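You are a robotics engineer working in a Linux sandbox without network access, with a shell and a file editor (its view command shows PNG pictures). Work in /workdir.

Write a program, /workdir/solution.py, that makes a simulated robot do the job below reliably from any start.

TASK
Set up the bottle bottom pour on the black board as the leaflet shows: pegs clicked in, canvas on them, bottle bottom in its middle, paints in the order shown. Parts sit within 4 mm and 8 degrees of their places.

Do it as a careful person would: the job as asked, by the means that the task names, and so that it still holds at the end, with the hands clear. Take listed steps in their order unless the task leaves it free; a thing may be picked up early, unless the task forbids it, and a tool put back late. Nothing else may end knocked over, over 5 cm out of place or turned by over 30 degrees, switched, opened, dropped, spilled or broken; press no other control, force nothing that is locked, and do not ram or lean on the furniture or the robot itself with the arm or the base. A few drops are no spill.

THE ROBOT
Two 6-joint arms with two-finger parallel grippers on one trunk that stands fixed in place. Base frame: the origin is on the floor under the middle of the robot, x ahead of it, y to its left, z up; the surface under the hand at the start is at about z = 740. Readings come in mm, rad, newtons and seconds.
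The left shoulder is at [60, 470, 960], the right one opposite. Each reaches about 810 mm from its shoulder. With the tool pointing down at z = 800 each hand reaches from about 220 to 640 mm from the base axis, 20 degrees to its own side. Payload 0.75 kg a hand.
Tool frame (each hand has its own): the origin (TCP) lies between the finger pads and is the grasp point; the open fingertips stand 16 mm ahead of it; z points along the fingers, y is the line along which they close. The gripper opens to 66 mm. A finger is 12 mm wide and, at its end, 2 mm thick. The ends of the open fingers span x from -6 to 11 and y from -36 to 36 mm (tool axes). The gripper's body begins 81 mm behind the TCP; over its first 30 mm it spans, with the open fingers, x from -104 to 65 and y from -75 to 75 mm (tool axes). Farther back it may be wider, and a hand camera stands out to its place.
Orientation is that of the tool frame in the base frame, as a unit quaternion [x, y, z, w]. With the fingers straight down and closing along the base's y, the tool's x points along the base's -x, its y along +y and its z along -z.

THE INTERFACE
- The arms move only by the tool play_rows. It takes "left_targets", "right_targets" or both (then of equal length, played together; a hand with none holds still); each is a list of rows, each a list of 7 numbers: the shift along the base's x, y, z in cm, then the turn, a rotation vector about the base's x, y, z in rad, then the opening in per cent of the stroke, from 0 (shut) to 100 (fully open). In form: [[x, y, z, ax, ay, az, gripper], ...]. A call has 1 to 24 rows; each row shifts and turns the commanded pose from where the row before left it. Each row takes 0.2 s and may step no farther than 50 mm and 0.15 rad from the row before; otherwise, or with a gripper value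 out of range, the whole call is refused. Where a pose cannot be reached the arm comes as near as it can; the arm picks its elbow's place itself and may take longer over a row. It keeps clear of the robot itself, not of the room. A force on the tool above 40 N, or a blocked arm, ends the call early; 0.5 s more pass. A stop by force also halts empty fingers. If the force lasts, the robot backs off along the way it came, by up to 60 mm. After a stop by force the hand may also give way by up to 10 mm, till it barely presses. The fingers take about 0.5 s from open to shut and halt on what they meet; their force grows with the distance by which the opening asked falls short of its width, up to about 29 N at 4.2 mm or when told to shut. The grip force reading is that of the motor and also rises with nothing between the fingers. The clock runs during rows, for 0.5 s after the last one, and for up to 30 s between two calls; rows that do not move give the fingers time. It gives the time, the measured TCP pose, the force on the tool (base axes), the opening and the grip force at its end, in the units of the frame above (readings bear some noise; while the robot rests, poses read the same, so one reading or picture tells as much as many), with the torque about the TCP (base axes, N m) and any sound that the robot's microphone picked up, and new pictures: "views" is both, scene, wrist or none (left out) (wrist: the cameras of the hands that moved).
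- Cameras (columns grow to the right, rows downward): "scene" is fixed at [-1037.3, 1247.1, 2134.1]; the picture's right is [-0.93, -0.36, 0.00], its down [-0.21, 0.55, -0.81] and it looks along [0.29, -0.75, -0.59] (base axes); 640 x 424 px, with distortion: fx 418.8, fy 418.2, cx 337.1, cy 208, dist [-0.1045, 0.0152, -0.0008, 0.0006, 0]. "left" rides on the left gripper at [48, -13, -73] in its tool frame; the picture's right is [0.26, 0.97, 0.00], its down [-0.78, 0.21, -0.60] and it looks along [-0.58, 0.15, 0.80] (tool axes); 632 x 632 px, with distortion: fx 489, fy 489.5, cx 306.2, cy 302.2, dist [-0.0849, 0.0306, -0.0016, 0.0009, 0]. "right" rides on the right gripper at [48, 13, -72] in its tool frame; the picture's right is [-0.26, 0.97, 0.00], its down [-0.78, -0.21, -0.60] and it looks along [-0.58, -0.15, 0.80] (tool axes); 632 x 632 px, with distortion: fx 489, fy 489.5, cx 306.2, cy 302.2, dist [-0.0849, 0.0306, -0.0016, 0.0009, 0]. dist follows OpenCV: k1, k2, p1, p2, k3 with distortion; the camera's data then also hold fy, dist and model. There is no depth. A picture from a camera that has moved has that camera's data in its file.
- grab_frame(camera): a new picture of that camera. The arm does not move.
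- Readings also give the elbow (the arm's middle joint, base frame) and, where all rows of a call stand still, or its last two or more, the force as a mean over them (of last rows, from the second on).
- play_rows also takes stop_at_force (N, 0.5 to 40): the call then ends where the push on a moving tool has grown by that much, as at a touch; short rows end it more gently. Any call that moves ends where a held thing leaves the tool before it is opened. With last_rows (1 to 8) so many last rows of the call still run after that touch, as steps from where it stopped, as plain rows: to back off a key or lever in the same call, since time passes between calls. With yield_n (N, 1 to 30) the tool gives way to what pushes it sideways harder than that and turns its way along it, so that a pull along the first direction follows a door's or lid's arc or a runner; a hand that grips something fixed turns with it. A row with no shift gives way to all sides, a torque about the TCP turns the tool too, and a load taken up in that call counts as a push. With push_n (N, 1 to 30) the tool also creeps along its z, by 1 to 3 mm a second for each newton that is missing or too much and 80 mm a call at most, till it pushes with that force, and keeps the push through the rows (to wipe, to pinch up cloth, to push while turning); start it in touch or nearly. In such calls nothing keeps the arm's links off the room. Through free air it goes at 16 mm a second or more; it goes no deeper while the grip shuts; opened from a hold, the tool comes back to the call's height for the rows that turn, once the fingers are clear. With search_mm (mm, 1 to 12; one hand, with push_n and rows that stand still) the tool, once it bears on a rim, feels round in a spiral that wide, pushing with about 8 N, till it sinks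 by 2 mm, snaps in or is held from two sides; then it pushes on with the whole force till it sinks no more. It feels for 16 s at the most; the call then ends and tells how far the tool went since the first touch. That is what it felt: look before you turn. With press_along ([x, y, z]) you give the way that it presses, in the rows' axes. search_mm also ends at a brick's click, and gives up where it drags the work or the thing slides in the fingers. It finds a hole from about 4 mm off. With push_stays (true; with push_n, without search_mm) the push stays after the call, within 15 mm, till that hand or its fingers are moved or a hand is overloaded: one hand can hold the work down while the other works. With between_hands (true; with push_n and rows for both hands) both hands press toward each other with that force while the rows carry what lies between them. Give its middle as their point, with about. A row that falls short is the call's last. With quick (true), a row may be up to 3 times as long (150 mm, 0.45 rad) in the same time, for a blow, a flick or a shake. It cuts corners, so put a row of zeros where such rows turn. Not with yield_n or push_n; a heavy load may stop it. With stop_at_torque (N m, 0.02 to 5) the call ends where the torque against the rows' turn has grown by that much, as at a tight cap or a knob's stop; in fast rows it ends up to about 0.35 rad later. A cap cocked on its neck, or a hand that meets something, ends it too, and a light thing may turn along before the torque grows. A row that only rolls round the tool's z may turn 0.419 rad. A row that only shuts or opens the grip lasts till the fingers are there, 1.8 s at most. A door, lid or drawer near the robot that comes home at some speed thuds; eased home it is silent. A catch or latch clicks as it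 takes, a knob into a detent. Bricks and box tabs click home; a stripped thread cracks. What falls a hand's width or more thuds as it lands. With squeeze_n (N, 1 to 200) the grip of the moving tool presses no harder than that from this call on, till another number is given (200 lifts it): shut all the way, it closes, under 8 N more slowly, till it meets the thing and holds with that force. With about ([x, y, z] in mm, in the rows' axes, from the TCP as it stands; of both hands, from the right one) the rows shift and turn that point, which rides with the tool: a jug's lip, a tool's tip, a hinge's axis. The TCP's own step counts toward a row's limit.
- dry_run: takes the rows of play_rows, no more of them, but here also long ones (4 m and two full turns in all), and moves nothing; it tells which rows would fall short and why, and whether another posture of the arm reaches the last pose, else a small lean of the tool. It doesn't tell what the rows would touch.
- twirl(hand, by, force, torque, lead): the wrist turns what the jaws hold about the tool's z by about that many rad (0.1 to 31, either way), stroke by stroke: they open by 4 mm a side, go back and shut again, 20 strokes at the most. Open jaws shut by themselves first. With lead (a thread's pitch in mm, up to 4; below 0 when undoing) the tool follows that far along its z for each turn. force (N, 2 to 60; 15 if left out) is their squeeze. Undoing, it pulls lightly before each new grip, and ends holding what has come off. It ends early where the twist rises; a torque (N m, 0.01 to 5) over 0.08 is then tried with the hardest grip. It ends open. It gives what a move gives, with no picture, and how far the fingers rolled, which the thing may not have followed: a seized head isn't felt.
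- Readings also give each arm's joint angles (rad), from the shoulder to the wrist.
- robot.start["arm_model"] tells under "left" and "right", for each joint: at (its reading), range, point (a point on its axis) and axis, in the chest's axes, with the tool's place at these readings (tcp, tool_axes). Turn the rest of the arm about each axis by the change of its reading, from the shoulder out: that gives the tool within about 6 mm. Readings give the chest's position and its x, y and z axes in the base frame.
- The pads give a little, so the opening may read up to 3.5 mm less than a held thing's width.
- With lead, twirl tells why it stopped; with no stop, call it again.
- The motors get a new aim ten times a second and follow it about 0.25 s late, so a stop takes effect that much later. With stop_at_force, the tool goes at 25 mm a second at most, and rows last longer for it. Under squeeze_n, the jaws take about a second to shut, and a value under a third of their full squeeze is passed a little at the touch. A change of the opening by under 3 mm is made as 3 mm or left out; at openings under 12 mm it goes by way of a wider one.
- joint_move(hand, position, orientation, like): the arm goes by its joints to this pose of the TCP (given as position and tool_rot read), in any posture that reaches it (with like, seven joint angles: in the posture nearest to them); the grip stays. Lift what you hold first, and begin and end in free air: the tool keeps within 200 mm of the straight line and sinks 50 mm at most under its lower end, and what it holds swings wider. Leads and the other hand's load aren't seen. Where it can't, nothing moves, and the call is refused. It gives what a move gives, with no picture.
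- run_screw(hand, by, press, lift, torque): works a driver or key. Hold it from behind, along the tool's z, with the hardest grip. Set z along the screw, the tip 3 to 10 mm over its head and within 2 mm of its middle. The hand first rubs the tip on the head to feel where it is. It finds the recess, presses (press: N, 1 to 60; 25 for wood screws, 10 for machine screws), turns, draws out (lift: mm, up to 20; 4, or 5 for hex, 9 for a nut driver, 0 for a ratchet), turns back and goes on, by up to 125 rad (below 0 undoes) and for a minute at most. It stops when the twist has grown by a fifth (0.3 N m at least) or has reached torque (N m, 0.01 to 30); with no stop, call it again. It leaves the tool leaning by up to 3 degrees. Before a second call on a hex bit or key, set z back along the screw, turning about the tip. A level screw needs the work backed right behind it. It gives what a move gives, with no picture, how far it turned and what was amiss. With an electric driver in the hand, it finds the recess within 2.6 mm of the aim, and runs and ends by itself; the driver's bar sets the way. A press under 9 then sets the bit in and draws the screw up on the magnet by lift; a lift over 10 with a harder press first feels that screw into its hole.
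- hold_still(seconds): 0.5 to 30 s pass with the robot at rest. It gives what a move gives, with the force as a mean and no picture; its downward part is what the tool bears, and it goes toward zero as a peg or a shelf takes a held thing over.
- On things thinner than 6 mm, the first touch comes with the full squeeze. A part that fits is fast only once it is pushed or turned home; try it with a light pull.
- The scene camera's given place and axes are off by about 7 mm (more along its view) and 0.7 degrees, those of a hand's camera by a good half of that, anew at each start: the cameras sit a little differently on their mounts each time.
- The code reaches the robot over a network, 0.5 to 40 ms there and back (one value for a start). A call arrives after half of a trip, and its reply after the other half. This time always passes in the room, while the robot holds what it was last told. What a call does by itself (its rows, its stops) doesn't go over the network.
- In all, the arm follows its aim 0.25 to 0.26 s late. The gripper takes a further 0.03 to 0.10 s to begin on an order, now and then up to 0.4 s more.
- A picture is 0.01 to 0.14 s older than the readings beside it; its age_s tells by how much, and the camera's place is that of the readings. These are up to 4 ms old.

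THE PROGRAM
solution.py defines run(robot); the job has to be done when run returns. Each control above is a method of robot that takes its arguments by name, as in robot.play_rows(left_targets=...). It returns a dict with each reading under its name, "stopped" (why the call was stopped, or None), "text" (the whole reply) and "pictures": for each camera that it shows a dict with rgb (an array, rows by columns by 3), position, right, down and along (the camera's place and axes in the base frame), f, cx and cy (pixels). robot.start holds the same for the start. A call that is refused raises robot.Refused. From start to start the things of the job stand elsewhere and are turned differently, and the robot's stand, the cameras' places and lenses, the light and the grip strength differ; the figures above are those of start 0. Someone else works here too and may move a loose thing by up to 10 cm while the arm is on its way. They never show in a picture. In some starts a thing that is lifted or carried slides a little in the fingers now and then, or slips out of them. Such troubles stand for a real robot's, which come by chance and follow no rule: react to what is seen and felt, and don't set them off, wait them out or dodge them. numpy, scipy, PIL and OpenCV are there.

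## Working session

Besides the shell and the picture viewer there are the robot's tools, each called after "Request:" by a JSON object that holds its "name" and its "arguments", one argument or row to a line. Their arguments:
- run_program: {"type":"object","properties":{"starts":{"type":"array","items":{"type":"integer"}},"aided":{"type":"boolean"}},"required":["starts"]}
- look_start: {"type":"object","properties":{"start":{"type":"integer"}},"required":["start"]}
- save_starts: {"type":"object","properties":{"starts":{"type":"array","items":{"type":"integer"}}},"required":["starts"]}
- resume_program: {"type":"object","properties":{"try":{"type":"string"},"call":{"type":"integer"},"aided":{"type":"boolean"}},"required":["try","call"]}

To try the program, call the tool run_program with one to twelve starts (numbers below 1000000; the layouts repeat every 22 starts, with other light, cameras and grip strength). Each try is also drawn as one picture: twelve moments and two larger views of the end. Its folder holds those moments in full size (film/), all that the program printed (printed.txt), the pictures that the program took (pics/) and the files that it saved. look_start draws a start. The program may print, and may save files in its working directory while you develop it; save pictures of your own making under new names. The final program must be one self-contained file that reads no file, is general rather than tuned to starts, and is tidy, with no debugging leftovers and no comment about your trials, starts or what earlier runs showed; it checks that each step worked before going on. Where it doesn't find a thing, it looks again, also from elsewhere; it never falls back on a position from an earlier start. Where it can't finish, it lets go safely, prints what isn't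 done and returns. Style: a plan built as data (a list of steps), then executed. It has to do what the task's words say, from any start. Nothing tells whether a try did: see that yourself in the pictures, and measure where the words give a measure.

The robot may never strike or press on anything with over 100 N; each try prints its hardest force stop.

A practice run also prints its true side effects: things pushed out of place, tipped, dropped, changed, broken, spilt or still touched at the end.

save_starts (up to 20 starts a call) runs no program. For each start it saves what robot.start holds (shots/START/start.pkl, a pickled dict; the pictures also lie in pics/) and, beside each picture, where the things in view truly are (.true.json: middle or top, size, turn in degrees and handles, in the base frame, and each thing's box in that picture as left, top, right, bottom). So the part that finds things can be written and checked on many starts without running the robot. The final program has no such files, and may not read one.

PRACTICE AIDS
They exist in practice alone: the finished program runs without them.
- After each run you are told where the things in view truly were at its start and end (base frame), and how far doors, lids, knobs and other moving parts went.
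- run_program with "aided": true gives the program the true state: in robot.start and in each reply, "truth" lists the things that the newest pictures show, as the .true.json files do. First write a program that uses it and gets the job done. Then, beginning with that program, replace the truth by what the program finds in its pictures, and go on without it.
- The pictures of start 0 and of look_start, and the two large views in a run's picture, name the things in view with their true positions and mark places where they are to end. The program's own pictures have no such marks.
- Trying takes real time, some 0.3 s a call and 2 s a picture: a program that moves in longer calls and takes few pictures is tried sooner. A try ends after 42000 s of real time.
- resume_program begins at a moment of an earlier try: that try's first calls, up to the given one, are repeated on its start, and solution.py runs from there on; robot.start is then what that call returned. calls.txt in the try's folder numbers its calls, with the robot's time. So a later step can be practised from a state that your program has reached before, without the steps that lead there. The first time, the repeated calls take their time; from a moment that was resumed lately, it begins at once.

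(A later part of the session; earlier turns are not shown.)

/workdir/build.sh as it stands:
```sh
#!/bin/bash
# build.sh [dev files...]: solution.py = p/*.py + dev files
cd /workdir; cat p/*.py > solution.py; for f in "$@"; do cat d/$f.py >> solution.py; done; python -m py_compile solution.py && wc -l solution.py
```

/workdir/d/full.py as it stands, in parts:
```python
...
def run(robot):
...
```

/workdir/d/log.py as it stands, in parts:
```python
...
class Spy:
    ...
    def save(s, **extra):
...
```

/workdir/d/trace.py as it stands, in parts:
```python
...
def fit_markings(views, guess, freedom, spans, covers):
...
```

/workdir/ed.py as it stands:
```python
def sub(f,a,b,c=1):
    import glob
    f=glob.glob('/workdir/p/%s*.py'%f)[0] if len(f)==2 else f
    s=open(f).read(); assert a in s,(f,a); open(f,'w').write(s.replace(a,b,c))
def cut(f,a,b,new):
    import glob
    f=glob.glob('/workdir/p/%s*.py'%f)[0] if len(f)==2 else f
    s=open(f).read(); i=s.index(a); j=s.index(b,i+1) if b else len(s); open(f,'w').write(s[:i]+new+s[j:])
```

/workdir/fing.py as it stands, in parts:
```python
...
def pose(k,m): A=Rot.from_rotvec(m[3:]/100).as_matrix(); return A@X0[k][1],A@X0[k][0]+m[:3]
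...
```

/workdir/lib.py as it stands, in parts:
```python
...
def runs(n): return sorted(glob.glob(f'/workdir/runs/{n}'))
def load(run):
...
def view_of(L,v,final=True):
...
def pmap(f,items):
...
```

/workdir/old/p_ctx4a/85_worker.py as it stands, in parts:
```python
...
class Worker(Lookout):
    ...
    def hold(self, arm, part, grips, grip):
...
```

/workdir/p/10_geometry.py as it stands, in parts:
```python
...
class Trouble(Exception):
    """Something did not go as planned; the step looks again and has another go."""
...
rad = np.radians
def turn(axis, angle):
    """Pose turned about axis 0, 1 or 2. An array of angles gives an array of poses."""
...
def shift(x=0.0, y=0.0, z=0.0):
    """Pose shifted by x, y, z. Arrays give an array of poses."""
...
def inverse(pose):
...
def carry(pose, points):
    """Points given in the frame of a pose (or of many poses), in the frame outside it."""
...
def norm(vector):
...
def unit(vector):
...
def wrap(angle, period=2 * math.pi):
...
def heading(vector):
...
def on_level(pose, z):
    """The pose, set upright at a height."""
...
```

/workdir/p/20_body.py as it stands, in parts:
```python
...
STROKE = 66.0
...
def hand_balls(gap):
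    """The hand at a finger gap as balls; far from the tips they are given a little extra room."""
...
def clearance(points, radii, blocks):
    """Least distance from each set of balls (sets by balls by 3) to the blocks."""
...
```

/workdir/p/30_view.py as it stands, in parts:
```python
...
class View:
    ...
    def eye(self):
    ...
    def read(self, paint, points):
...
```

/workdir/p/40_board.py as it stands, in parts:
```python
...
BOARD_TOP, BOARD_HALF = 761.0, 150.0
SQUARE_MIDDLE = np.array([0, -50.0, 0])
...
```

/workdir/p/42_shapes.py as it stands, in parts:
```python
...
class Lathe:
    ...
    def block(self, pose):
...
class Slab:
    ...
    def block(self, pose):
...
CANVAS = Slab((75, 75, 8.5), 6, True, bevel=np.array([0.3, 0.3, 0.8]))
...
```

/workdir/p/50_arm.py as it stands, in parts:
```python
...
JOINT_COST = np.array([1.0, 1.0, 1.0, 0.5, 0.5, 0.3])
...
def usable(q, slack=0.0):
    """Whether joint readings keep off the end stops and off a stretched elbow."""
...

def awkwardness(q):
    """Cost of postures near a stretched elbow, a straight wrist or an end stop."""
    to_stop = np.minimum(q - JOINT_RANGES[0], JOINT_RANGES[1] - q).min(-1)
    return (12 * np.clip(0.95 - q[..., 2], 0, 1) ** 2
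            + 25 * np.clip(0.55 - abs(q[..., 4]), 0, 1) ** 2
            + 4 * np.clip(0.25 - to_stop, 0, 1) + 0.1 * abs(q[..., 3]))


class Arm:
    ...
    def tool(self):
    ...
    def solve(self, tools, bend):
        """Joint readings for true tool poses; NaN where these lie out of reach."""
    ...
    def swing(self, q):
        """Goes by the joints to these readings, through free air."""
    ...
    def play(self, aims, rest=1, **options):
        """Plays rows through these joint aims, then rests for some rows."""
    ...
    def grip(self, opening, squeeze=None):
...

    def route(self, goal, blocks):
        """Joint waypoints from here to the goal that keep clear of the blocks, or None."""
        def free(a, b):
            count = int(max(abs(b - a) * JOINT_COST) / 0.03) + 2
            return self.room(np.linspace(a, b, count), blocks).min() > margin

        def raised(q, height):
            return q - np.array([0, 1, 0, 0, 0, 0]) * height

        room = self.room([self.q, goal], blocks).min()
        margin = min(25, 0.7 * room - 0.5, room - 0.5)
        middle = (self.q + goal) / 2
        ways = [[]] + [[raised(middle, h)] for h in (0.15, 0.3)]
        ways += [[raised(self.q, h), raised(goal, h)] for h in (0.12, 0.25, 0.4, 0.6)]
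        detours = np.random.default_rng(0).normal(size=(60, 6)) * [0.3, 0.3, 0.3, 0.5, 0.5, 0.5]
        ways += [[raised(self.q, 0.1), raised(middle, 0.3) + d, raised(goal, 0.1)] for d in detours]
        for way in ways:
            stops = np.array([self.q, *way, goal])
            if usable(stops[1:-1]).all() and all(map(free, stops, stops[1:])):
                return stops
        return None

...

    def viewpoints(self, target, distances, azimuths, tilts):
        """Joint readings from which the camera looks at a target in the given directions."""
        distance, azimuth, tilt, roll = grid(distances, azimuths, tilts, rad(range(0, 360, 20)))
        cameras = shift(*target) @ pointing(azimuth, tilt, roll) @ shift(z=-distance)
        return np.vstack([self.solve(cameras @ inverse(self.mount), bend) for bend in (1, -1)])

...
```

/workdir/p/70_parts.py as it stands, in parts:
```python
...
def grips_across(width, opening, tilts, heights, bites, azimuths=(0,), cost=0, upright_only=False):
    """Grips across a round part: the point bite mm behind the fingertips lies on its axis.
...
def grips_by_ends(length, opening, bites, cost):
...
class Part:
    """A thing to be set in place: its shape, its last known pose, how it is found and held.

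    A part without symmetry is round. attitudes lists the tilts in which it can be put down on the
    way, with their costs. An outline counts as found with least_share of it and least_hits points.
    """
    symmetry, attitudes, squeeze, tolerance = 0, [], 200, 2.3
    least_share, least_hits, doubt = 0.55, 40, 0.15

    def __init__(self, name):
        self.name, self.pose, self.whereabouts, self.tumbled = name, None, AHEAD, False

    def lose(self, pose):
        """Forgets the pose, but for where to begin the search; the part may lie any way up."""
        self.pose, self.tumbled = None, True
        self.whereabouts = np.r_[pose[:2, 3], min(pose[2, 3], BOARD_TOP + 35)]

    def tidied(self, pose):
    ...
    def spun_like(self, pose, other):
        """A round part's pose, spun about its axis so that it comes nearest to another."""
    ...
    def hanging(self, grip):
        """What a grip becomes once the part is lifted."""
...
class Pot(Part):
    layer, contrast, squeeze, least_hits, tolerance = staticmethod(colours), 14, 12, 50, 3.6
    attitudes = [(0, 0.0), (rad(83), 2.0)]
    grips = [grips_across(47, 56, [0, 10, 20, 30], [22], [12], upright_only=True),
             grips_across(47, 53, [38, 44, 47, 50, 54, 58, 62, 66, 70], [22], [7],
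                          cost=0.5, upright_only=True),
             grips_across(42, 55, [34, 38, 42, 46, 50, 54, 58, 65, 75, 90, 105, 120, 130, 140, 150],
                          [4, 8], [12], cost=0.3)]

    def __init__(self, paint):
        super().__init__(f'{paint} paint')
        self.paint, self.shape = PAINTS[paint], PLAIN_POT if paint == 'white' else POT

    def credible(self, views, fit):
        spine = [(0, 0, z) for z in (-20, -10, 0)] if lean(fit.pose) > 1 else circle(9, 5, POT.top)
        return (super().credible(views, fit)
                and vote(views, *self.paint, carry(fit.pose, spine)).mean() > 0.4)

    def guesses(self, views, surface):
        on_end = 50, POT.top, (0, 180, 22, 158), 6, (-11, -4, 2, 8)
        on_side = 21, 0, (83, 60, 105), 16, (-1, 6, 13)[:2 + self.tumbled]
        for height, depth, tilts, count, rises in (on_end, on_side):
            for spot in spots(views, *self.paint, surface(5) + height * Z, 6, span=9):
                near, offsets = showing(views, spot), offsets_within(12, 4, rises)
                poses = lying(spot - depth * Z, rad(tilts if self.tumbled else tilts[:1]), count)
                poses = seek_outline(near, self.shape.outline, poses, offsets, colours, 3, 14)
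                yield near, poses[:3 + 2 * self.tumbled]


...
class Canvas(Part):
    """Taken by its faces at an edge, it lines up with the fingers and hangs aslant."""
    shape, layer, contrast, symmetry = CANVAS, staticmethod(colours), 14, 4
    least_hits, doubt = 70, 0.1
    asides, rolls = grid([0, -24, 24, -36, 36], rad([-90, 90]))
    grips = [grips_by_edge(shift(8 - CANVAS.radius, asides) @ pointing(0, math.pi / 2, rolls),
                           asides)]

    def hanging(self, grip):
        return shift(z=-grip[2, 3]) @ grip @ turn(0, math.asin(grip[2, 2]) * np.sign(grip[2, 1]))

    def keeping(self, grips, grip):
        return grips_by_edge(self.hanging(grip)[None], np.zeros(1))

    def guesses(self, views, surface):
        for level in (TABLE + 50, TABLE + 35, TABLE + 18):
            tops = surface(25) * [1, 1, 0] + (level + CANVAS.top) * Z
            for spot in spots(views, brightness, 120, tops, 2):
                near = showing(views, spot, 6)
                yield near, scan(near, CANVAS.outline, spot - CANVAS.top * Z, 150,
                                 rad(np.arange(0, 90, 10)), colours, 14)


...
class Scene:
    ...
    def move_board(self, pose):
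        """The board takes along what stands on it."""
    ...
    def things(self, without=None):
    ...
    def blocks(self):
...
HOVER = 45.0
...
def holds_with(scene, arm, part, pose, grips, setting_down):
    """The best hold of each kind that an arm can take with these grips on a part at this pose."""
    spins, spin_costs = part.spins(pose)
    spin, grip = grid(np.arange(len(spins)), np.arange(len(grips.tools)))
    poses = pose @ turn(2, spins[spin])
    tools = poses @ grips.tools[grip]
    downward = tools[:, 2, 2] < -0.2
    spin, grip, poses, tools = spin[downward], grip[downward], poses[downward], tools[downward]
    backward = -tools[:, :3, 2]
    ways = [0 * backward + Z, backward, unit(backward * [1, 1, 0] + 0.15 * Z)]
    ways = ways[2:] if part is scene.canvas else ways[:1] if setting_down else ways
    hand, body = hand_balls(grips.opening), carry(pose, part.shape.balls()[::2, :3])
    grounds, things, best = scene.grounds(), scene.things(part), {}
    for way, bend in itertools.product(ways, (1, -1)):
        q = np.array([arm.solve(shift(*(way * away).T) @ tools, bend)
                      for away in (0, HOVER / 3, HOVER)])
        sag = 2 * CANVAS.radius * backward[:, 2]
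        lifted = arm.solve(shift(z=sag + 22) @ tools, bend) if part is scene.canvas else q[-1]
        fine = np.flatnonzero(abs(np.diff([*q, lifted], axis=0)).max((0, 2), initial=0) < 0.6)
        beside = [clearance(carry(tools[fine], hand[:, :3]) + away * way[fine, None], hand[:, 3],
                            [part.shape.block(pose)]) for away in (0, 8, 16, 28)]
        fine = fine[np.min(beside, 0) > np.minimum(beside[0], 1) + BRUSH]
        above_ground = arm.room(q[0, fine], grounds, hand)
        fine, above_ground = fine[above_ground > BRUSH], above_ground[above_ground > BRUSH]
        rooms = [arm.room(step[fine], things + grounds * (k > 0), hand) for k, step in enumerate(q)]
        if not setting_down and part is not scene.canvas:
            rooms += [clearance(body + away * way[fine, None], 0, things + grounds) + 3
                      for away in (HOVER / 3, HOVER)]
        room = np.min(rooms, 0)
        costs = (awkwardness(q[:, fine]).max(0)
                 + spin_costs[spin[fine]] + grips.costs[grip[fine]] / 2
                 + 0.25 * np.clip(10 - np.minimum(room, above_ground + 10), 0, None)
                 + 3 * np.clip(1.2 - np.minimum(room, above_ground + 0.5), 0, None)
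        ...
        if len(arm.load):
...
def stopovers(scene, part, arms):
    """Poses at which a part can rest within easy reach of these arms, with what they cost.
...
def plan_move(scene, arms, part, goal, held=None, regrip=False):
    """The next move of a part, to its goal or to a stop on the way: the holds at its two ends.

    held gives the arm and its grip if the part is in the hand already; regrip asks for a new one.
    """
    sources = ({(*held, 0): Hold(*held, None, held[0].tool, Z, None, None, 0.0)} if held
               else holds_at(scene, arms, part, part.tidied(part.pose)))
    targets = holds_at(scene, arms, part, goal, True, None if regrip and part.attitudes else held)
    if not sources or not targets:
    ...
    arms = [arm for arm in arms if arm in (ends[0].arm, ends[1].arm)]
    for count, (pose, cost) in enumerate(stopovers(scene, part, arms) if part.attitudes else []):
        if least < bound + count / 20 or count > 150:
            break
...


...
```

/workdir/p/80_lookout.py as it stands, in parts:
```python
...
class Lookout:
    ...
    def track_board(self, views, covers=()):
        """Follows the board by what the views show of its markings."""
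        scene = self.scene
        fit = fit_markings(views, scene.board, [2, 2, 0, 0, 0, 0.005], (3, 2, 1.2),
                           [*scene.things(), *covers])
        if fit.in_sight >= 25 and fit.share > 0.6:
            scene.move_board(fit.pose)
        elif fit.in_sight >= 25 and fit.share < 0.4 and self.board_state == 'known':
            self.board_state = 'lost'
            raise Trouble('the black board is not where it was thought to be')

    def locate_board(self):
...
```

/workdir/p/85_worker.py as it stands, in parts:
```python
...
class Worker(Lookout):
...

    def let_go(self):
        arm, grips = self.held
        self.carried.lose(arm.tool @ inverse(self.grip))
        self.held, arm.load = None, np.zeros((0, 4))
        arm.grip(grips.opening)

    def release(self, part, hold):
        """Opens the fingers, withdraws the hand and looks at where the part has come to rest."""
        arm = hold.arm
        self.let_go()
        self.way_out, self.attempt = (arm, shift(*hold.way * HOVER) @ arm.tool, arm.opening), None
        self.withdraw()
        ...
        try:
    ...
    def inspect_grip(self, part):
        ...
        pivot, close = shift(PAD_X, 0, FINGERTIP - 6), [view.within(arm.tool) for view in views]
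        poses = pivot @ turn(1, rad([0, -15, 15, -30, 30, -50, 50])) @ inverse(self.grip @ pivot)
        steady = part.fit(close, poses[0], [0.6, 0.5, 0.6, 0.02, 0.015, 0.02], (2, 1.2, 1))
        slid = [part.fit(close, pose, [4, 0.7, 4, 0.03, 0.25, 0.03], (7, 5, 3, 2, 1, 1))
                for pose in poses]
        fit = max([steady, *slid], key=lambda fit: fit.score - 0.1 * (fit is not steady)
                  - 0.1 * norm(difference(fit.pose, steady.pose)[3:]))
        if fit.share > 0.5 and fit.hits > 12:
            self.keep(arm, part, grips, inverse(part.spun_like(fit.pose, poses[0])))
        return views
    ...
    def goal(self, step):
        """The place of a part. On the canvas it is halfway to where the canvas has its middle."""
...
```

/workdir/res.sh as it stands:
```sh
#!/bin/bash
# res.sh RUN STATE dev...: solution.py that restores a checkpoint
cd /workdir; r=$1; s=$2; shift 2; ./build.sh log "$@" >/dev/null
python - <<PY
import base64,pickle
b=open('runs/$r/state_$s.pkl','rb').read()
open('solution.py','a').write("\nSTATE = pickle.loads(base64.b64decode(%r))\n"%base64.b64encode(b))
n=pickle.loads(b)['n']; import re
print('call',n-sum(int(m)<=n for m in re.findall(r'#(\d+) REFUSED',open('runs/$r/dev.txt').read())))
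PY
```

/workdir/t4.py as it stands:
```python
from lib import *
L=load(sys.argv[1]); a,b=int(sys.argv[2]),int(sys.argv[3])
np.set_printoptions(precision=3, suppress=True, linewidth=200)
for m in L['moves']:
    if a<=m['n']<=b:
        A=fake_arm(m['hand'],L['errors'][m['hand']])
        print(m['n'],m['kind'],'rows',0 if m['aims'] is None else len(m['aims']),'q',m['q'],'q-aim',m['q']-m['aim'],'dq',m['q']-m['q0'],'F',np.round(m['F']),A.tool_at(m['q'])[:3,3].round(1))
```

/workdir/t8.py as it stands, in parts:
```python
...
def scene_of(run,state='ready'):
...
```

View /workdir/v/a.png

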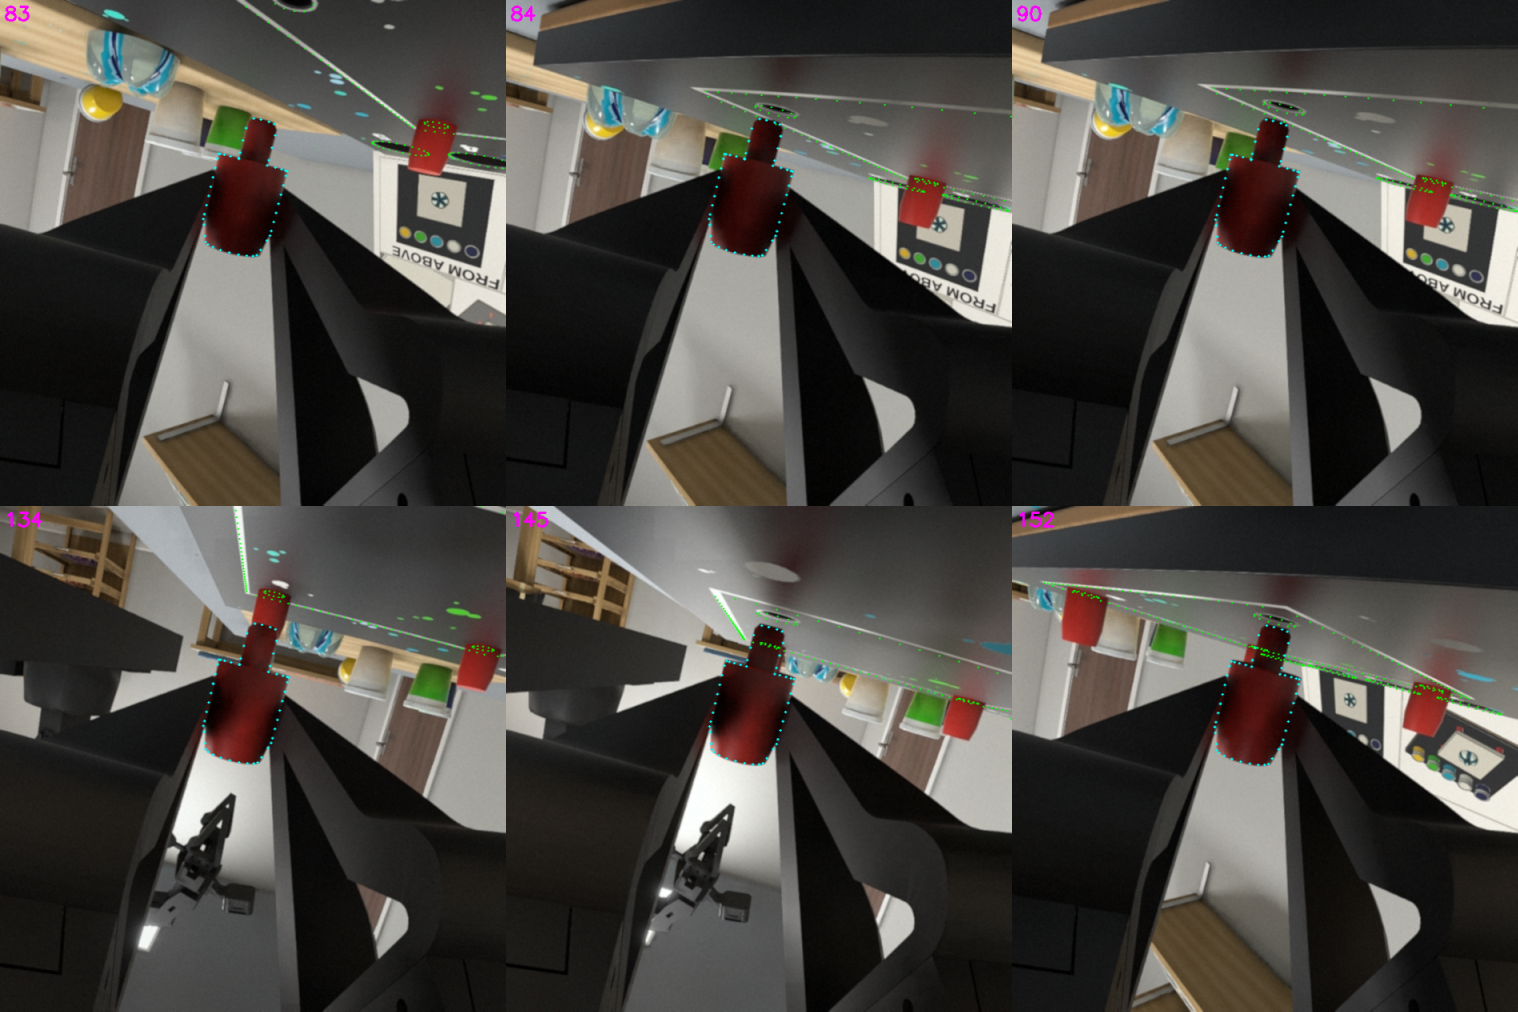

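```bash
cd /workdir && sed -n 95,222p p/30_view.py
```

```text
        return Outline(*(np.concatenate(pair) for pair in zip(vars(self).values(),
                                                              vars(other).values())))

    def __getitem__(self, index):
        return Outline(*(part[index] for part in vars(self).values()))

    def at(self, pose):
        rotation = pose[:3, :3].T
        return Outline(carry(pose, self.points), self.across @ rotation, self.along @ rotation,
                       self.width)


def ring(radius, count, z=0.0, width=0.0):
    outward = circle(1, count)
    return Outline(circle(radius, count, z), outward, np.cross(Z, outward), np.full(count, width))


def rectangle(half_x, half_y, count, width=0.0):
    spread = np.linspace(-0.93, 0.93, count)[:, None]
    sides = []
    for outward, along, out, half in ((X, Y, half_x, half_y), (Y, X, half_y, half_x)):
        for sign in (1, -1):
            sides.append(Outline(sign * out * outward + spread * half * along,
                                 np.tile(sign * outward, (count, 1)), np.tile(along, (count, 1)),
                                 np.full(count, width)))
    return sum(sides[1:], sides[0])


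def image_normals(view, outline):
    """Pixels of an outline, its outward normals in the picture, and pixels per mm across it."""
    pixels = view.project(outline.points)
    normals = unit(view.project(outline.points + 0.1 * outline.along) - pixels)[:, ::-1] * [1, -1]
    scale = ((view.project(outline.points + 0.1 * outline.across) - pixels) * normals).sum(1) * 10
    return pixels, normals * np.where(scale < 0, -1, 1)[:, None], abs(scale)


def snap(view, outline, paint, span, contrast):
    """Seeks each point of an outline across it, up to span mm away, in a layer of the view.

    Returns the indices of the points found, their pixels, the normals there, and how many of the
    points were in sight.
    """
    pixels, normals, scale = image_normals(view, outline)
    reach = np.clip(span * view.lens[0, 0] / norm(outline.points - view.eye), 2.0, 45.0)
    flank = np.clip(np.nan_to_num(outline.width * scale) / 2 + 2, 2, 16)
    edge = outline.width == 0
    flank = np.round(np.where(edge, 1.5, flank) * 2).astype(int)
    half, pad = int(2 * reach.max()) + 3, flank.max()
    steps = np.arange(-half - pad, half + pad + 1) / 2
    profiles = sample(view.layer(paint), pixels[:, None] + steps[:, None] * normals[:, None])
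    rows, columns = np.arange(len(pixels))[:, None], np.arange(pad, pad + 2 * half + 1)
    inner = profiles[rows, columns - flank[:, None]]
    outer = profiles[rows, columns + flank[:, None]]
    if profiles.ndim == 3:
        response = norm(inner - outer)
    else:
        response = np.where(edge[:, None], inner - outer,
                            profiles[rows, columns] - np.maximum(inner, outer))
    offsets = steps[columns]
    in_sight = np.isfinite(response[:, half])
    response = np.nan_to_num(response)
    weighted = response * np.clip(1 - 0.6 * (offsets / reach[:, None]) ** 2, 0, None)
    best = np.where(abs(offsets) <= reach[:, None], weighted, 0).argmax(1)
    peak = response[rows[:, 0], best]
    around = abs(np.arange(len(offsets)) - best[:, None]) <= flank[:, None] + 1
    weights = np.clip(response - peak[:, None] / 2, 0, None) * around
    found = np.flatnonzero(in_sight & (peak > contrast))
    shifts = (weights[found] @ offsets) / weights[found].sum(1)
    return found, pixels[found] + shifts[:, None] * normals[found], normals[found], in_sight.sum()


@dataclass
class Fit:
    """The pose that fits best, and how many outline points in sight agree with it."""
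    pose: np.ndarray
    hits: int
    in_sight: int
    points: np.ndarray

    @property
    def share(self):
        return self.hits / max(self.in_sight, 1)

    @property
    def score(self):
        return self.hits / (self.in_sight + 15)


def fit_outline(views, outline_for, pose, freedom, spans, paint, contrast, floor=-math.inf):
    """Moves a pose until the outline lies on what the views show.

    outline_for(eye) gives the outline as seen from a place in the thing's frame. freedom holds
    how far the pose may be expected to shift and turn, in base axes. Nothing shows below floor.
    """
    start, freedom = pose, np.array(freedom, float)
    for span in spans:
        matches, in_sight = [], 0
        for view in views:
            outline = outline_for(carry(inverse(pose), view.eye))
            outline = outline[carry(pose, outline.points)[:, 2] > floor]
            if not len(outline.points):
                continue
            found, pixels, normals, count = snap(view, outline.at(pose), paint, span, contrast)
            in_sight += count
            if len(found):
                matches.append((view, outline.points[found], pixels, normals))
        if not matches:
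            return Fit(start, 0, in_sight, np.zeros((0, 3)))
        for _ in range(4):
            rows, misses, tolerances = [], [], []
            for view, points, pixels, normals in matches:
                points = carry(pose, points)
                here = view.project(points, clip=False)
                slope = np.stack([((view.project(points + 0.1 * axis, clip=False) - here)
                                   * normals).sum(1) * 10 for axis in np.eye(3)], 1)
                rows.append(np.c_[slope, np.cross(points - pose[:3, 3], slope)] * freedom)
                misses.append(((pixels - here) * normals).sum(1))
                tolerances.append(np.maximum(norm(slope) * span / 3, 0.6))
            rows, misses, tolerances = map(np.concatenate, (rows, misses, tolerances))
            weights = 1 / (tolerances ** 2 + misses ** 2)
            information = rows.T @ (rows * weights[:, None]) + np.eye(6)
            pull = rows.T @ (weights * misses) - difference(pose, start) / np.maximum(freedom, 1e-6)
            pose = displaced(pose, np.linalg.solve(information, pull) * freedom)
    agree = abs(misses) < np.maximum(tolerances * 1.5, 1.2)
    points = np.concatenate([match[1] for match in matches])[agree]
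    return Fit(pose, int(agree.sum()), int(in_sight), points)
```

```bash
cd /workdir && cat > t31.py <<'E'
"""board tracking in views with a held part: variants"""
from t8 import *
names=['ready','peg_1','peg_2','peg_3','peg_4','canvas','bottle_bottom','navy_paint','white_paint','turquoise_paint','green_paint']
def one(run):
    L=load(run); out=[]; st=[]
    for n in names:
        f='%s/state_%s.pkl'%(L['dir'],n)
        if os.path.exists(f): st.append((pickle.load(open(f,'rb'))['n'],n))
    B=scene_of(os.path.basename(run))[0].board
    for k,v in enumerate(L['views']):
        if 'held' not in v: continue
        S,_=scene_of(os.path.basename(run),[n for c,n in st if c<=v['call']][-1]); p=[p for p in S.parts if p.name==v['held'][0]][0]; w=view_of(L,v,False); P=w.tool@v['held'][1]
        if norm((P-B)[:2,3])>170: continue
        covers=S.things(p)+[p.shape.block(P)]; at=np.r_[P[:2,3],BOARD_TOP]; row=[int(run.split('start')[1]),k,w.eye[2]-BOARD_TOP]
        for fr in ([2,2,0,0,0,0.005],[2,2,0.7,0.004,0.004,0.005]):
            f=fit_markings([w],B,fr,(3,2,1.2),covers); row+=[*(carry(f.pose@inverse(B),at)-at),f.share,f.in_sight]
        out.append(row)
    return out
R=np.array(sum(pmap(one,runs('04[23]_*')),[])); np.save('t31.npy',R)
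for lo,hi in ((0,30),(30,45),(45,60),(60,90),(90,130),(130,300)):
    r=R[(R[:,2]>lo)&(R[:,2]<=hi)&(R[:,7]>=25)]
    if len(r): print(lo,hi,len(r),'A',np.percentile(norm(r[:,3:5]),[50,90,99]),'share',np.percentile(r[:,6],[10,50]),'B',np.percentile(norm(r[:,8:10]),[50,90,99]),'z',np.percentile(abs(r[:,10]),[50,90]),'share',np.percentile(r[:,11],[10,50]))
E
time python t31.py
```

```text
0 30 122 A [3.23 4.5  5.76] share [0.57 0.69] B [0.48 0.97 1.69] z [0.62 0.93] share [0.64 0.7 ]
30 45 63 A [1.26 3.86 4.76] share [0.8  0.97] B [0.44 0.74 0.78] z [0.34 0.81] share [0.85 0.99]
45 60 56 A [1.01 2.16 3.76] share [0.87 0.98] B [0.39 0.77 1.87] z [0.2  0.57] share [0.9 1. ]
60 90 55 A [0.74 1.55 2.47] share [0.97 1.  ] B [0.43 0.82 0.94] z [0.16 0.42] share [0.98 1.  ]
90 130 61 A [0.43 0.94 1.61] share [0.96 1.  ] B [0.28 0.57 0.89] z [0.09 0.44] share [0.97 1.  ]
130 300 83 A [0.33 0.65 0.92] share [0.98 1.  ] B [0.27 0.58 0.75] z [0.14 0.44] share [0.98 1.  ]
real	0m26.134s
user	0m49.974s
sys	0m0.517s
```

```bash
cd /workdir && cat > e.py <<'E'
from ed import *
# board tracking
sub('80','''        """Follows the board by what the views show of its markings."""
        scene = self.scene
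        fit = fit_markings(views, scene.board, [2, 2, 0, 0, 0, 0.005], (3, 2, 1.2),
                           [*scene.things(), *covers])
        if fit.in_sight >= 25 and fit.share > 0.6:
            scene.move_board(fit.pose)
''','''        """Follows the board by what the views show of its markings.

        Its height and tilt are fitted too, or a low camera would mistake its own error for a shift.
        """
        scene = self.scene
        fit = fit_markings(views, scene.board, [2, 2, 0.7, 0.004, 0.004, 0.005], (3, 2, 1.2),
                           [*scene.things(), *covers])
        if fit.in_sight >= 25 and fit.share > 0.6:
            scene.move_board(on_level(fit.pose, BOARD_TOP))
''')
# finer hypotheses for the canvas
sub('70','''    least_share, least_hits, doubt = 0.55, 40, 0.15
''','''    least_share, least_hits, doubt = 0.55, 40, 0.15
    swivels = rad([-50, -30, -15, 0, 15, 30, 50])
''')
sub('70','''way, with their costs. An outline counts as found with least_share of it and least_hits points.
''','''way, with their costs. An outline counts as found with least_share of it and least_hits points.
    swivels are the angles at which it is sought in case it has turned between the fingers.
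''')
sub('70','''    least_hits, doubt = 70, 0.1
''','''    least_hits, doubt, swivels = 70, 0.1, rad(range(-35, 36, 5))
''')
sub('85','''        poses = pivot @ turn(1, rad([0, -15, 15, -30, 30, -50, 50])) @ inverse(self.grip @ pivot)
        steady = part.fit(close, poses[0], [0.6, 0.5, 0.6, 0.02, 0.015, 0.02], (2, 1.2, 1))
        slid = [part.fit(close, pose, [4, 0.7, 4, 0.03, 0.25, 0.03], (7, 5, 3, 2, 1, 1))
                for pose in poses]
''','''        before = inverse(self.grip)
        steady = part.fit(close, before, [0.6, 0.5, 0.6, 0.02, 0.015, 0.02], (2, 1.2, 1))
        slid = [part.fit(close, pose, [4, 0.7, 4, 0.03, 0.25, 0.03], (7, 5, 3, 2, 1, 1))
                for pose in pivot @ turn(1, part.swivels) @ inverse(pivot) @ before]
''')
sub('85','part.spun_like(fit.pose, poses[0])','part.spun_like(fit.pose, before)')
E
python e.py; cat t3.py; cat > t32.py <<'E'
"""elbow angles in the canvas plans"""
from t8 import *
def one(run):
    run=os.path.basename(run)
    if not os.path.exists('runs/%s/state_peg_4.pkl'%run): return
    S,A=scene_of(run,'peg_4'); goal=S.board@shift(*SQUARE_MIDDLE+33*Z)
    a,b=plan_move(S,A,S.canvas,goal); arm=b.arm
    pitch=math.asin(-b.tool[2,2]); grip=S.canvas.hanging(inverse(b.pose)@b.tool); hinge=b.pose@shift(69.5,0,CANVAS.bottom)
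    tilted=hinge@turn(1,pitch)@inverse(hinge)@b.pose@grip; bend=np.sign(b.hover[4])
    return '%s L%d %s take %.1f q2 %.2f set %.1f pitch %.0f q2 %.2f tilted %.2f q4 %.2f turn %.0f'%(run,int(run.split('start')[1])%22,arm.hand,a.cost,arm.solve(a.tool,np.sign(a.hover[4]))[2],b.cost,np.degrees(pitch),arm.solve(b.tool,bend)[2],arm.solve(tilted,bend)[2],arm.solve(tilted,bend)[4],np.degrees(wrap(heading(b.pose[:,0])-heading(goal[:,0]),np.pi/2)))
for r in pmap(one,runs('04[23]_*')): print(r)
E
time python t32.py
```

```text
from world import *
def one(run):
    S,arms=world(run); o=run[-2:]+' '; t0=time.time()
    goals=[S.board@shift(*h)@shift(z=6.5) for h in HOLES]+[S.board@shift(*SQUARE_MIDDLE)@shift(z=32.5),S.board@shift(*SQUARE_MIDDLE)@shift(z=53.5)]+[S.board@shift(*s)@shift(z=13) for s in SOCKETS]
    order=S.pegs+[S.canvas,S.dome]+[S.pots[p] for p in('navy','white','turquoise','green','yellow')]
    for p,g in zip(order,goals):
        o+='|'+p.name[0]
        for k in range(4):
            try: a,b=plan_move(S,arms,p,g)
            except Trouble as e: o+=' '+str(e)[:16]; break
            o+=' %s%d:%.0f,%.0f'%(a.arm.hand[0].upper(),p.grips.index(a.grips),a.cost,b.cost); p.pose=b.pose
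            if norm(b.pose[:3,3]-g[:3,3])<1: break
        p.pose=g
    return o+' %.0fs'%(time.time()-t0)
for o in pmap(one,good()): print(o)
042_start85 L19 left take 2.3 q2 1.34 set 2.4 pitch 24 q2 1.41 tilted 1.39 q4 -0.74 turn 0
042_start86 L20 left take 2.5 q2 1.26 set 2.4 pitch 24 q2 1.41 tilted 1.41 q4 0.99 turn 0
042_start88 L0 left take 2.2 q2 1.44 set 2.4 pitch 24 q2 1.61 tilted 1.59 q4 -0.80 turn 0
042_start89 L1 left take 2.6 q2 1.18 set 2.6 pitch 26 q2 1.70 tilted 1.68 q4 -0.85 turn 0
042_start90 L2 left take 2.2 q2 1.96 set 2.4 pitch 24 q2 1.75 tilted 1.73 q4 -0.71 turn 0
042_start91 L3 left take 2.2 q2 1.39 set 2.4 pitch 24 q2 1.54 tilted 1.52 q4 -0.77 turn 0
042_start92 L4 left take 2.2 q2 1.76 set 2.4 pitch 24 q2 1.90 tilted 1.90 q4 -0.89 turn 0
042_start93 L5 left take 2.2 q2 1.84 set 2.8 pitch 28 q2 1.36 tilted 1.30 q4 -0.60 turn -0
042_start94 L6 left take 2.2 q2 1.52 set 2.4 pitch 24 q2 1.93 tilted 1.93 q4 -0.86 turn 0
042_start95 L7 left take 2.2 q2 1.49 set 2.6 pitch 26 q2 1.91 tilted 1.90 q4 -0.78 turn 0
042_start96 L8 left take 2.2 q2 1.65 set 2.4 pitch 24 q2 1.95 tilted 1.96 q4 -1.01 turn 0
043_start100 L12 left take 2.2 q2 1.45 set 2.4 pitch 24 q2 1.71 tilted 1.70 q4 -0.88 turn 0
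043_start101 L13 left take 2.2 q2 1.80 set 2.4 pitch 24 q2 1.85 tilted 1.84 q4 -0.79 turn 0
043_start102 L14 left take 2.2 q2 1.76 set 2.4 pitch 24 q2 2.01 tilted 2.01 q4 -0.93 turn 0
043_start103 L15 left take 2.2 q2 1.42 set 2.4 pitch 24 q2 1.55 tilted 1.54 q4 -0.85 turn 0
043_start104 L16 left take 3.4 q2 2.42 set 3.2 pitch 24 q2 0.87 tilted 0.85 q4 -0.92 turn 0
043_start105 L17 left take 2.2 q2 1.82 set 2.4 pitch 24 q2 1.61 tilted 1.60 q4 -0.75 turn 0
043_start106 L18 left take 2.8 q2 1.11 set 2.4 pitch 24 q2 1.65 tilted 1.64 q4 -0.83 turn 0
043_start107 L19 left take 2.3 q2 1.34 set 2.4 pitch 24 q2 1.42 tilted 1.39 q4 -0.74 turn 0
043_start109 L21 left take 2.2 q2 1.73 set 2.4 pitch 24 q2 1.87 tilted 1.86 q4 -0.85 turn 0
043_start97 L9 left take 2.2 q2 1.55 set 2.4 pitch 24 q2 1.99 tilted 1.98 q4 -0.85 turn 0
043_start98 L10 left take 2.2 q2 1.74 set 2.4 pitch 24 q2 1.93 tilted 1.93 q4 -0.90 turn 0
043_start99 L11 left take 2.2 q2 1.46 set 2.4 pitch 24 q2 1.94 tilted 1.95 q4 -0.99 turn 0
real	0m4.538s
user	0m6.972s
sys	0m1.679s
```

```bash
cd /workdir && cat > e.py <<'E'
from ed import *
sub('70','''        sag = 2 * CANVAS.radius * backward[:, 2]
        lifted = arm.solve(shift(z=sag + 22) @ tools, bend) if part is scene.canvas else q[-1]
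''','''        lifted = arm.solve(shift(*(sag + 22 * Z).T) @ tools, bend) if hangs else q[-1]
''')
sub('70','''    backward = -tools[:, :3, 2]
    ways = [0 * backward + Z, backward, unit(backward * [1, 1, 0] + 0.15 * Z)]
    ways = ways[2:] if part is scene.canvas else ways[:1] if setting_down else ways
''','''    hangs, backward, level = part is scene.canvas, -tools[:, :3, 2], -tools[:, :3, 2] * [1, 1, 0]
    sag = 2 * CANVAS.radius * (backward - (unit(level) if setting_down else level))
    ways = [0 * backward + Z, backward, unit(level + 0.15 * Z)]
    ways = ways[2:] if hangs else ways[:1] if setting_down else ways
''')
sub('70','if not setting_down and part is not scene.canvas:','if not setting_down and not hangs:')
sub('70','''        costs = (awkwardness(q[:, fine]).max(0)
''','''        costs = (awkwardness(np.array([*q, lifted])[:, fine]).max(0)
''')
sub('70','''    held gives the arm and its grip if the part is in the hand already; regrip asks for a new one.
''','''    held gives the arm and its grip if the part is in the hand already; regrip asks for a new one.
    The only stop for the canvas is on its pegs, lying askew.
''')
sub('70','None if regrip and part.attitudes else held','None if regrip else held')
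sub('70','''    for count, (pose, cost) in enumerate(stopovers(scene, part, arms) if part.attitudes else []):
''','''    askew = [(goal @ turn(2, angle), 3 * abs(angle)) for angle in rad([-7, 7, -12, 12])]
    for count, (pose, cost) in enumerate(stopovers(scene, part, arms) if part.attitudes else askew):
''')
# last-resort grips for pots
sub('70','''                          [4, 8], [12], cost=0.3)]
''','''                          [4, 8], [12], cost=0.3),
             grips_across(41, 48, [50, 65, 75, 90, 105, 120, 130], [4, -2], [5], cost=6.0),
             grips_across(38, 46, [50, 58, 65, 75, 90, 105, 120, 130], [-8, -14], [8, 4], cost=7.0),
             grips_by_ends(52, 60, [6, 0, -6], 8.0)]
''')
# lead-in and lead-out of swings
cut('50','    def route(self, goal, blocks):','    def viewpoints(','''    def route(self, start, goal, blocks):
        """Joint waypoints from a start to a goal that keep clear of the blocks."""
        def free(a, b):
            count = int(max(abs(b - a) * JOINT_COST) / 0.03) + 2
            return self.room(np.linspace(a, b, count), blocks).min() > margin

        room = self.room([start, goal], blocks).min()
        margin = min(25, 0.7 * room - 0.5, room - 0.5)
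        middle = (start + goal) / 2
        ways = [[]] + [[raised(middle, h)] for h in (0.15, 0.3)]
        ways += [[raised(start, h), raised(goal, h)] for h in (0.12, 0.25, 0.4, 0.6)]
        detours = np.random.default_rng(0).normal(size=(60, 6)) * [0.3, 0.3, 0.3, 0.5, 0.5, 0.5]
        ways += [[raised(start, 0.1), raised(middle, 0.3) + d, raised(goal, 0.1)] for d in detours]
        for way in ways:
            stops = np.array([start, *way, goal])
            if usable(stops[1:-1]).all() and all(map(free, stops, stops[1:])):
                return stops
        raise Trouble(f'the {self.hand} arm has no free way')

    def overhead(self, q, blocks):
        """Joint readings with the hand raised a little, if that gives it room that it lacks."""
        rising = np.array([raised(q, height) for height in (0, 0.02, 0.04, 0.06)])
        rooms = self.room(rising, blocks)
        helps = rooms[0] < 25 and rooms[1:].min() > rooms[0] - 1 and rooms[-1] > rooms[0] + 5
        return rising[-1] if helps and usable(rising[-1]) else q

    def travel(self, goal, blocks):
        """Swings to these joint readings. Close to things the hand goes and comes from above."""
        ends = self.overhead(self.q, blocks), self.overhead(goal, blocks)
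        stops = [self.q, *self.route(*ends, blocks), goal]
        for a, b in zip(stops, stops[1:]):
            count = math.ceil(max(abs(b - a) * JOINT_COST) / 0.55)
            for q in np.linspace(a, b, count + 1)[1:]:
                self.swing(q)
        self.play([], rest=2)

''')
sub('50','''def awkwardness(q):''','''def raised(q, angle):
    """Joint readings with the arm lifted at the shoulder."""
    return q - np.array([0, angle, 0, 0, 0, 0])


def awkwardness(q):''')
# wider opening on release
sub('85','''    def let_go(self):
        arm, grips = self.held
        self.carried.lose(arm.tool @ inverse(self.grip))
        self.held, arm.load = None, np.zeros((0, 4))
        arm.grip(grips.opening)
''','''    def let_go(self, way=Z):
        """Opens the fingers, wider than they must where there is room along their way out."""
        arm, grips = self.held
        self.carried.lose(arm.tool @ inverse(self.grip))
        self.held, arm.load = None, np.zeros((0, 4))
        tools = shift(*np.outer(way, np.linspace(0, HOVER, 5))) @ arm.tool
        for opening in np.minimum(grips.opening + np.array([10, 5, 0]), STROKE):
            hand = hand_balls(opening)
            if clearance(carry(tools, hand[:, :3]), hand[:, 3], self.scene.blocks()).min() > 5:
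                break
        arm.grip(opening)
''')
sub('85','''        arm = hold.arm
        self.let_go()
''','''        arm = hold.arm
        self.let_go(hold.way)
''')
E
python e.py; grep -n 'route(' *.py d/*.py p/*.py | grep -v solution | head; python t32.py | grep -E 'L16|L5 |L18'; grep -n '.\{101,\}' p/*.py
```

```text
e.py:35:cut('50','    def route(self, goal, blocks):','    def viewpoints(','''    def route(self, start, goal, blocks):
e.py:64:        stops = [self.q, *self.route(*ends, blocks), goal]
p/50_arm.py:268:    def route(self, start, goal, blocks):
p/50_arm.py:297:        stops = [self.q, *self.route(*ends, blocks), goal]
042_start93 L5 left take 2.2 q2 1.84 set 2.8 pitch 28 q2 1.36 tilted 1.30 q4 -0.60 turn -0
043_start104 L16 left take 3.6 q2 2.42 set 3.2 pitch 24 q2 0.87 tilted 0.85 q4 -0.92 turn 0
043_start106 L18 left take 2.8 q2 1.11 set 2.4 pitch 24 q2 1.65 tilted 1.64 q4 -0.83 turn 0
```

```bash
cd /workdir && cat d/lost.py; python - <<'E'
from lib import *
L=load('043_start102')
for k in range(183,188): print(k,L['views'][k]['call'])
print(open('runs/043_start102/dev.txt').read().count('REFUSED'))
import re; print(re.findall(r'#(\d+) REFUSED',open('runs/043_start102/dev.txt').read()))
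E
python t4.py 043_start102 1048 1066 | cut -c1-200; sed -n 1045,1066p runs/043_start102/calls.txt | cut -c1-120
```

```text
_restore = restore
def restore(w, S):
    _restore(w, S); w.arms[0].robot.n = LOST['call']
    for a in w.arms: a.aim = a.q.copy() - (friction_lag(a.q)).mean(0); a.opening = min(a.gap, STROKE)
    w.parked = set()
    [p for p in w.scene.parts if p.name == LOST['name']][0].lose(shift(*LOST['at']))
183 1044
184 1055
185 1059
186 1063
187 1067
0
[]
1048 play rows 0 q [ 0.461  0.95   1.438  1.866  0.711 -2.328] q-aim [-0.     0.001  0.009 -0.009 -0.012  0.003] dq [ 0.    -0.    -0.    -0.002 -0.001 -0.001] F [-1. -1.  1.] [560.4 -83.8 781.3]
1049 play rows 0 q [ 0.461  0.95   1.438  1.866  0.711 -2.328] q-aim [-0.     0.001  0.009 -0.009 -0.012  0.003] dq [0. 0. 0. 0. 0. 0.] F [-1. -1.  1.] [560.4 -83.8 781.3]
1050 play rows 9 q [ 0.46   0.842  1.472  1.777  0.69  -2.218] q-aim [-0.001  0.05  -0.    -0.002  0.003 -0.004] dq [-0.    -0.108  0.034 -0.089 -0.02   0.11 ] F [13.  6. -8.] [560.9 -84.  825.9]
1051 play rows 0 q [ 0.46   0.842  1.471  1.77   0.692 -2.208] q-aim [-0.001  0.05  -0.001 -0.009  0.005  0.006] dq [-0.001  0.    -0.001 -0.007  0.002  0.009] F [-3. -1.  1.] [560.4 -84.2 825.5]
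1052 swing rows 6 q [ 0.537  0.717  1.423  1.157  0.723 -0.52 ] q-aim [-0.002  0.051  0.012  0.001 -0.002 -0.007] dq [ 0.077 -0.125 -0.048 -0.613  0.031  1.688] F [ 2.  1. -7.] [512.2 -61.2 859.7]
1053 swing rows 6 q [0.61  0.591 1.373 0.544 0.754 1.175] q-aim [-0.004  0.05   0.01   0.001  0.001 -0.002] dq [ 0.073 -0.126 -0.05  -0.612  0.031  1.696] F [ 1.  0. -7.] [502.4 -74.5 898.1]
1054 play rows 0 q [0.611 0.589 1.372 0.543 0.754 1.177] q-aim [-0.003  0.048  0.01   0.     0.002 -0.001] dq [ 0.    -0.002 -0.001 -0.001  0.     0.002] F [ 2. -0. -7.] [502.5 -74.4 899.1]
1056 play rows 0 q [0.611 0.589 1.371 0.543 0.754 1.176] q-aim [-0.003  0.049  0.008  0.     0.002 -0.001] dq [ 0.     0.    -0.002  0.     0.    -0.001] F [ 3.  1. -7.] [502.7 -74.  899.6]
1057 swing rows 6 q [0.389 0.552 1.415 0.915 0.642 2.158] q-aim [ 0.005  0.047  0.005 -0.005 -0.003 -0.009] dq [-0.222 -0.037  0.044  0.372 -0.112  0.981] F [16.  6. -4.] [ 588.7 -151.1  939.9]
1058 play rows 0 q [0.389 0.551 1.416 0.916 0.641 2.159] q-aim [ 0.004  0.046  0.006 -0.004 -0.004 -0.007] dq [-0.    -0.     0.001  0.001 -0.001  0.002] F [15.  6. -3.] [ 588.8 -151.2  940. ]
1060 play rows 0 q [0.388 0.551 1.416 0.916 0.642 2.159] q-aim [ 0.004  0.046  0.006 -0.004 -0.003 -0.007] dq [-0.    -0.001  0.    -0.     0.    -0.   ] F [15.  5. -3.] [ 588.7 -151.4  940.2]
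1061 swing rows 6 q [0.692 0.564 1.391 0.307 0.621 1.643] q-aim [-0.003  0.004  0.014  0.007  0.004 -0.001] dq [ 0.304  0.014 -0.025 -0.609 -0.02  -0.516] F [-8. -8.  2.] [502.  -58.  906.3]
1062 play rows 0 q [0.692 0.565 1.391 0.305 0.62  1.641] q-aim [-0.003  0.004  0.014  0.004  0.003 -0.003] dq [ 0.     0.    -0.001 -0.002 -0.001 -0.002] F [-8. -8.  2.] [502.3 -58.  906.3]
1064 play rows 0 q [0.693 0.565 1.39  0.305 0.62  1.641] q-aim [-0.003  0.005  0.013  0.004  0.002 -0.003] dq [ 0.     0.    -0.001  0.    -0.     0.   ] F [-7. -6.  2.] [502.4 -57.8 906.4]
1065 swing rows 6 q [0.376 0.541 1.395 0.89  0.679 2.181] q-aim [ 0.002  0.051 -0.002 -0.005  0.    -0.012] dq [-0.316 -0.024  0.006  0.585  0.059  0.54 ] F [15.  7. -3.] [ 590.3 -155.8  950.5]
1066 play rows 0 q [0.376 0.538 1.397 0.89  0.679 2.193] q-aim [ 0.002  0.049 -0.001 -0.005  0.    -0.   ] dq [-0.    -0.002  0.001 -0.     0.     0.012] F [10.  5. -4.] [ 590.1 -156.1  951.3]
1045 1273.8 s play_rows
1046 1275.1 s play_rows
1047 1276.5 s play_rows
1048 1278.7 s play_rows
1049 1279.8 s play_rows
1050 1282.3 s play_rows
1051 1284.5 s play_rows
1052 1286.5 s joint_move
1053 1288.5 s joint_move
1054 1289.4 s play_rows
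1055 1289.4 s grab_frame
1056 1290.6 s play_rows
1057 1292.0 s joint_move
1058 1293.0 s play_rows
1059 1293.0 s grab_frame
1060 1294.3 s play_rows
1061 1295.7 s joint_move
1062 1296.7 s play_rows
1063 1296.7 s grab_frame
1064 1297.9 s play_rows
1065 1299.2 s joint_move
1066 1300.2 s play_rows
```

```bash
cd /workdir && ./res.sh 043_start102 green_paint trace full lost; echo "LOST = dict(call=1055, name='yellow paint', at=(556,-74,775))" >> solution.py
```

```text
call 1014
```

Request:
{"name": "resume_program", "arguments": {
  "try": "043_start102",
  "call": 1055,
  "aided": true
}}

```text
start 102: the program ran to its end; ended at 1373 s after 76 calls; force stops 0; side effects: none; picture: runs/044_start102/film.png
truly, at the start (base frame, mm): black pouring board middle [460.0, 33.0, 750.0], turned -91.0 degrees; small blank canvas middle [488.0, 357.0, 787.0], turned -91.0 degrees; small bottle bottom middle [429.0, -290.0, 762.0], turned 105.0 degrees; navy paint pot middle [582.0, -281.0, 775.0], turned 23.0 degrees; white paint pot middle [448.0, -414.0, 760.0], turned -25.0 degrees; turquoise paint pot middle [490.0, -177.0, 775.0], turned -49.0 degrees; green paint pot middle [340.0, -211.0, 775.0], turned 124.0 degrees; yellow paint pot middle [580.0, -398.0, 761.0], turned 24.0 degrees; red peg middle [546.0, 236.0, 751.0], turned -122.0 degrees; red peg middle [378.0, 274.0, 759.0], turned 29.0 degrees; red peg middle [362.0, 483.0, 749.0], turned 67.0 degrees; red peg middle [608.0, 286.0, 749.0], turned -77.0 degrees; paint pot board middle [448.0, -250.0, 744.0], turned -90.0 degrees; canvas board middle [438.0, 358.0, 759.0], turned -91.0 degrees; pouring leaflet middle [750.0, 178.0, 873.0], turned -94.0 degrees
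truly, at the end (base frame, mm): black pouring board middle [460.0, 33.0, 750.0], turned -91.0 degrees; small blank canvas middle [408.0, 34.0, 794.0], turned -91.0 degrees; small bottle bottom middle [407.0, 35.0, 815.0], turned -19.0 degrees; navy paint pot middle [562.0, 148.0, 775.0], turned 127.0 degrees; white paint pot middle [561.0, 90.0, 775.0], turned 22.0 degrees; turquoise paint pot middle [560.0, 32.0, 775.0], turned 70.0 degrees; green paint pot middle [561.0, -26.0, 775.0], turned -80.0 degrees; yellow paint pot middle [559.0, -84.0, 775.0], turned 117.0 degrees; red peg middle [469.0, -29.0, 768.0], turned 104.0 degrees; red peg middle [471.0, 95.0, 768.0], turned 117.0 degrees; red peg middle [347.0, 96.0, 768.0], turned 96.0 degrees; canvas board middle [438.0, 358.0, 759.0], turned -91.0 degrees; paint pot board middle [448.0, -250.0, 744.0], turned -90.0 degrees
The pour is set up.
```

```bash
cd /workdir; cut -c1-160 runs/044_start102/dev.txt | head -50
```

```text
miss [1.2 0.1]
== checkpoint peg 1 call 1055
miss [0.7 0. ]
== checkpoint peg 2 call 1055
miss [1.4 0. ]
== checkpoint peg 3 call 1055
miss [1.1 0. ]
== checkpoint peg 4 call 1055
miss [0.8 0. ]
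== checkpoint canvas call 1055
miss [1.7 0. ]
== checkpoint bottle bottom call 1055
miss [1.2 0. ]
== checkpoint navy paint call 1055
miss [0.1 0. ]
== checkpoint white paint call 1055
miss [1.2 0. ]
== checkpoint turquoise paint call 1055
miss [1.2 0. ]
== checkpoint green paint call 1055
  v1 located [556.2 -74.  775.7] lean 64
 plan yellow paint right g41 tilt 18 cost 6.7 -> right g41 tilt 65 cost 3.8 GOAL
  v2 confirm  [-0.3 0.1 0.0 | 0.5 0.5 0.3] 54/58
  v3 confirm  [0.6 0.0 -0.1 | -1.1 -1.0 -0.8] 50/54
  v4 confirm  [-0.5 0.1 0.1 | 0.3 0.2 0.3] 52/55
  #1083 shut gap 39.3
  v5 in hand [-0.2 -0.0 -1.0 | 0.1 -0.5 -0.3] 38/40 (slid 38/40) gap 39.3
  v6 in hand [-0.1 0.0 0.3 | 0.1 0.4 -0.3] 36/40 (slid 36/39) gap 39.3
  v7 in hand [0.1 0.1 -0.0 | -0.1 0.3 0.2] 35/39 (slid 22/35) gap 39.0
  v7 board [0.0 -0.4 0.4 | 0.1 -0.0 0.1] 13/25
  v8 confirm  [-0.2 -0.2 0.3 | -1.7 1.8 0.0] 105/115
miss [0.4 0. ]
== checkpoint yellow paint call 1111
  v10 confirm  [-0.4 0.1 0.5 | 0.7 0.3 0.0] 475/568
  v10 confirm  [-0.4 -0.1 -0.5 | -0.2 -0.8 -0.1] 179/181
  v10 confirm  [-1.1 -0.0 -0.3 | -0.8 1.5 0.0] 179/210
  v10 confirm  [0.1 0.8 -0.5 | 0.8 -1.3 -0.0] 112/131
  v10 confirm  [-0.7 -0.4 0.8 | -0.1 0.9 -0.0] 221/239
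  v10 confirm  [-0.5 -0.1 -0.3 | -0.4 0.4 0.0] 218/236
  v10 confirm  [-0.4 0.5 -0.2 | 1.1 -0.4 -0.0] 212/229
END 4.483536914 MB 148
```

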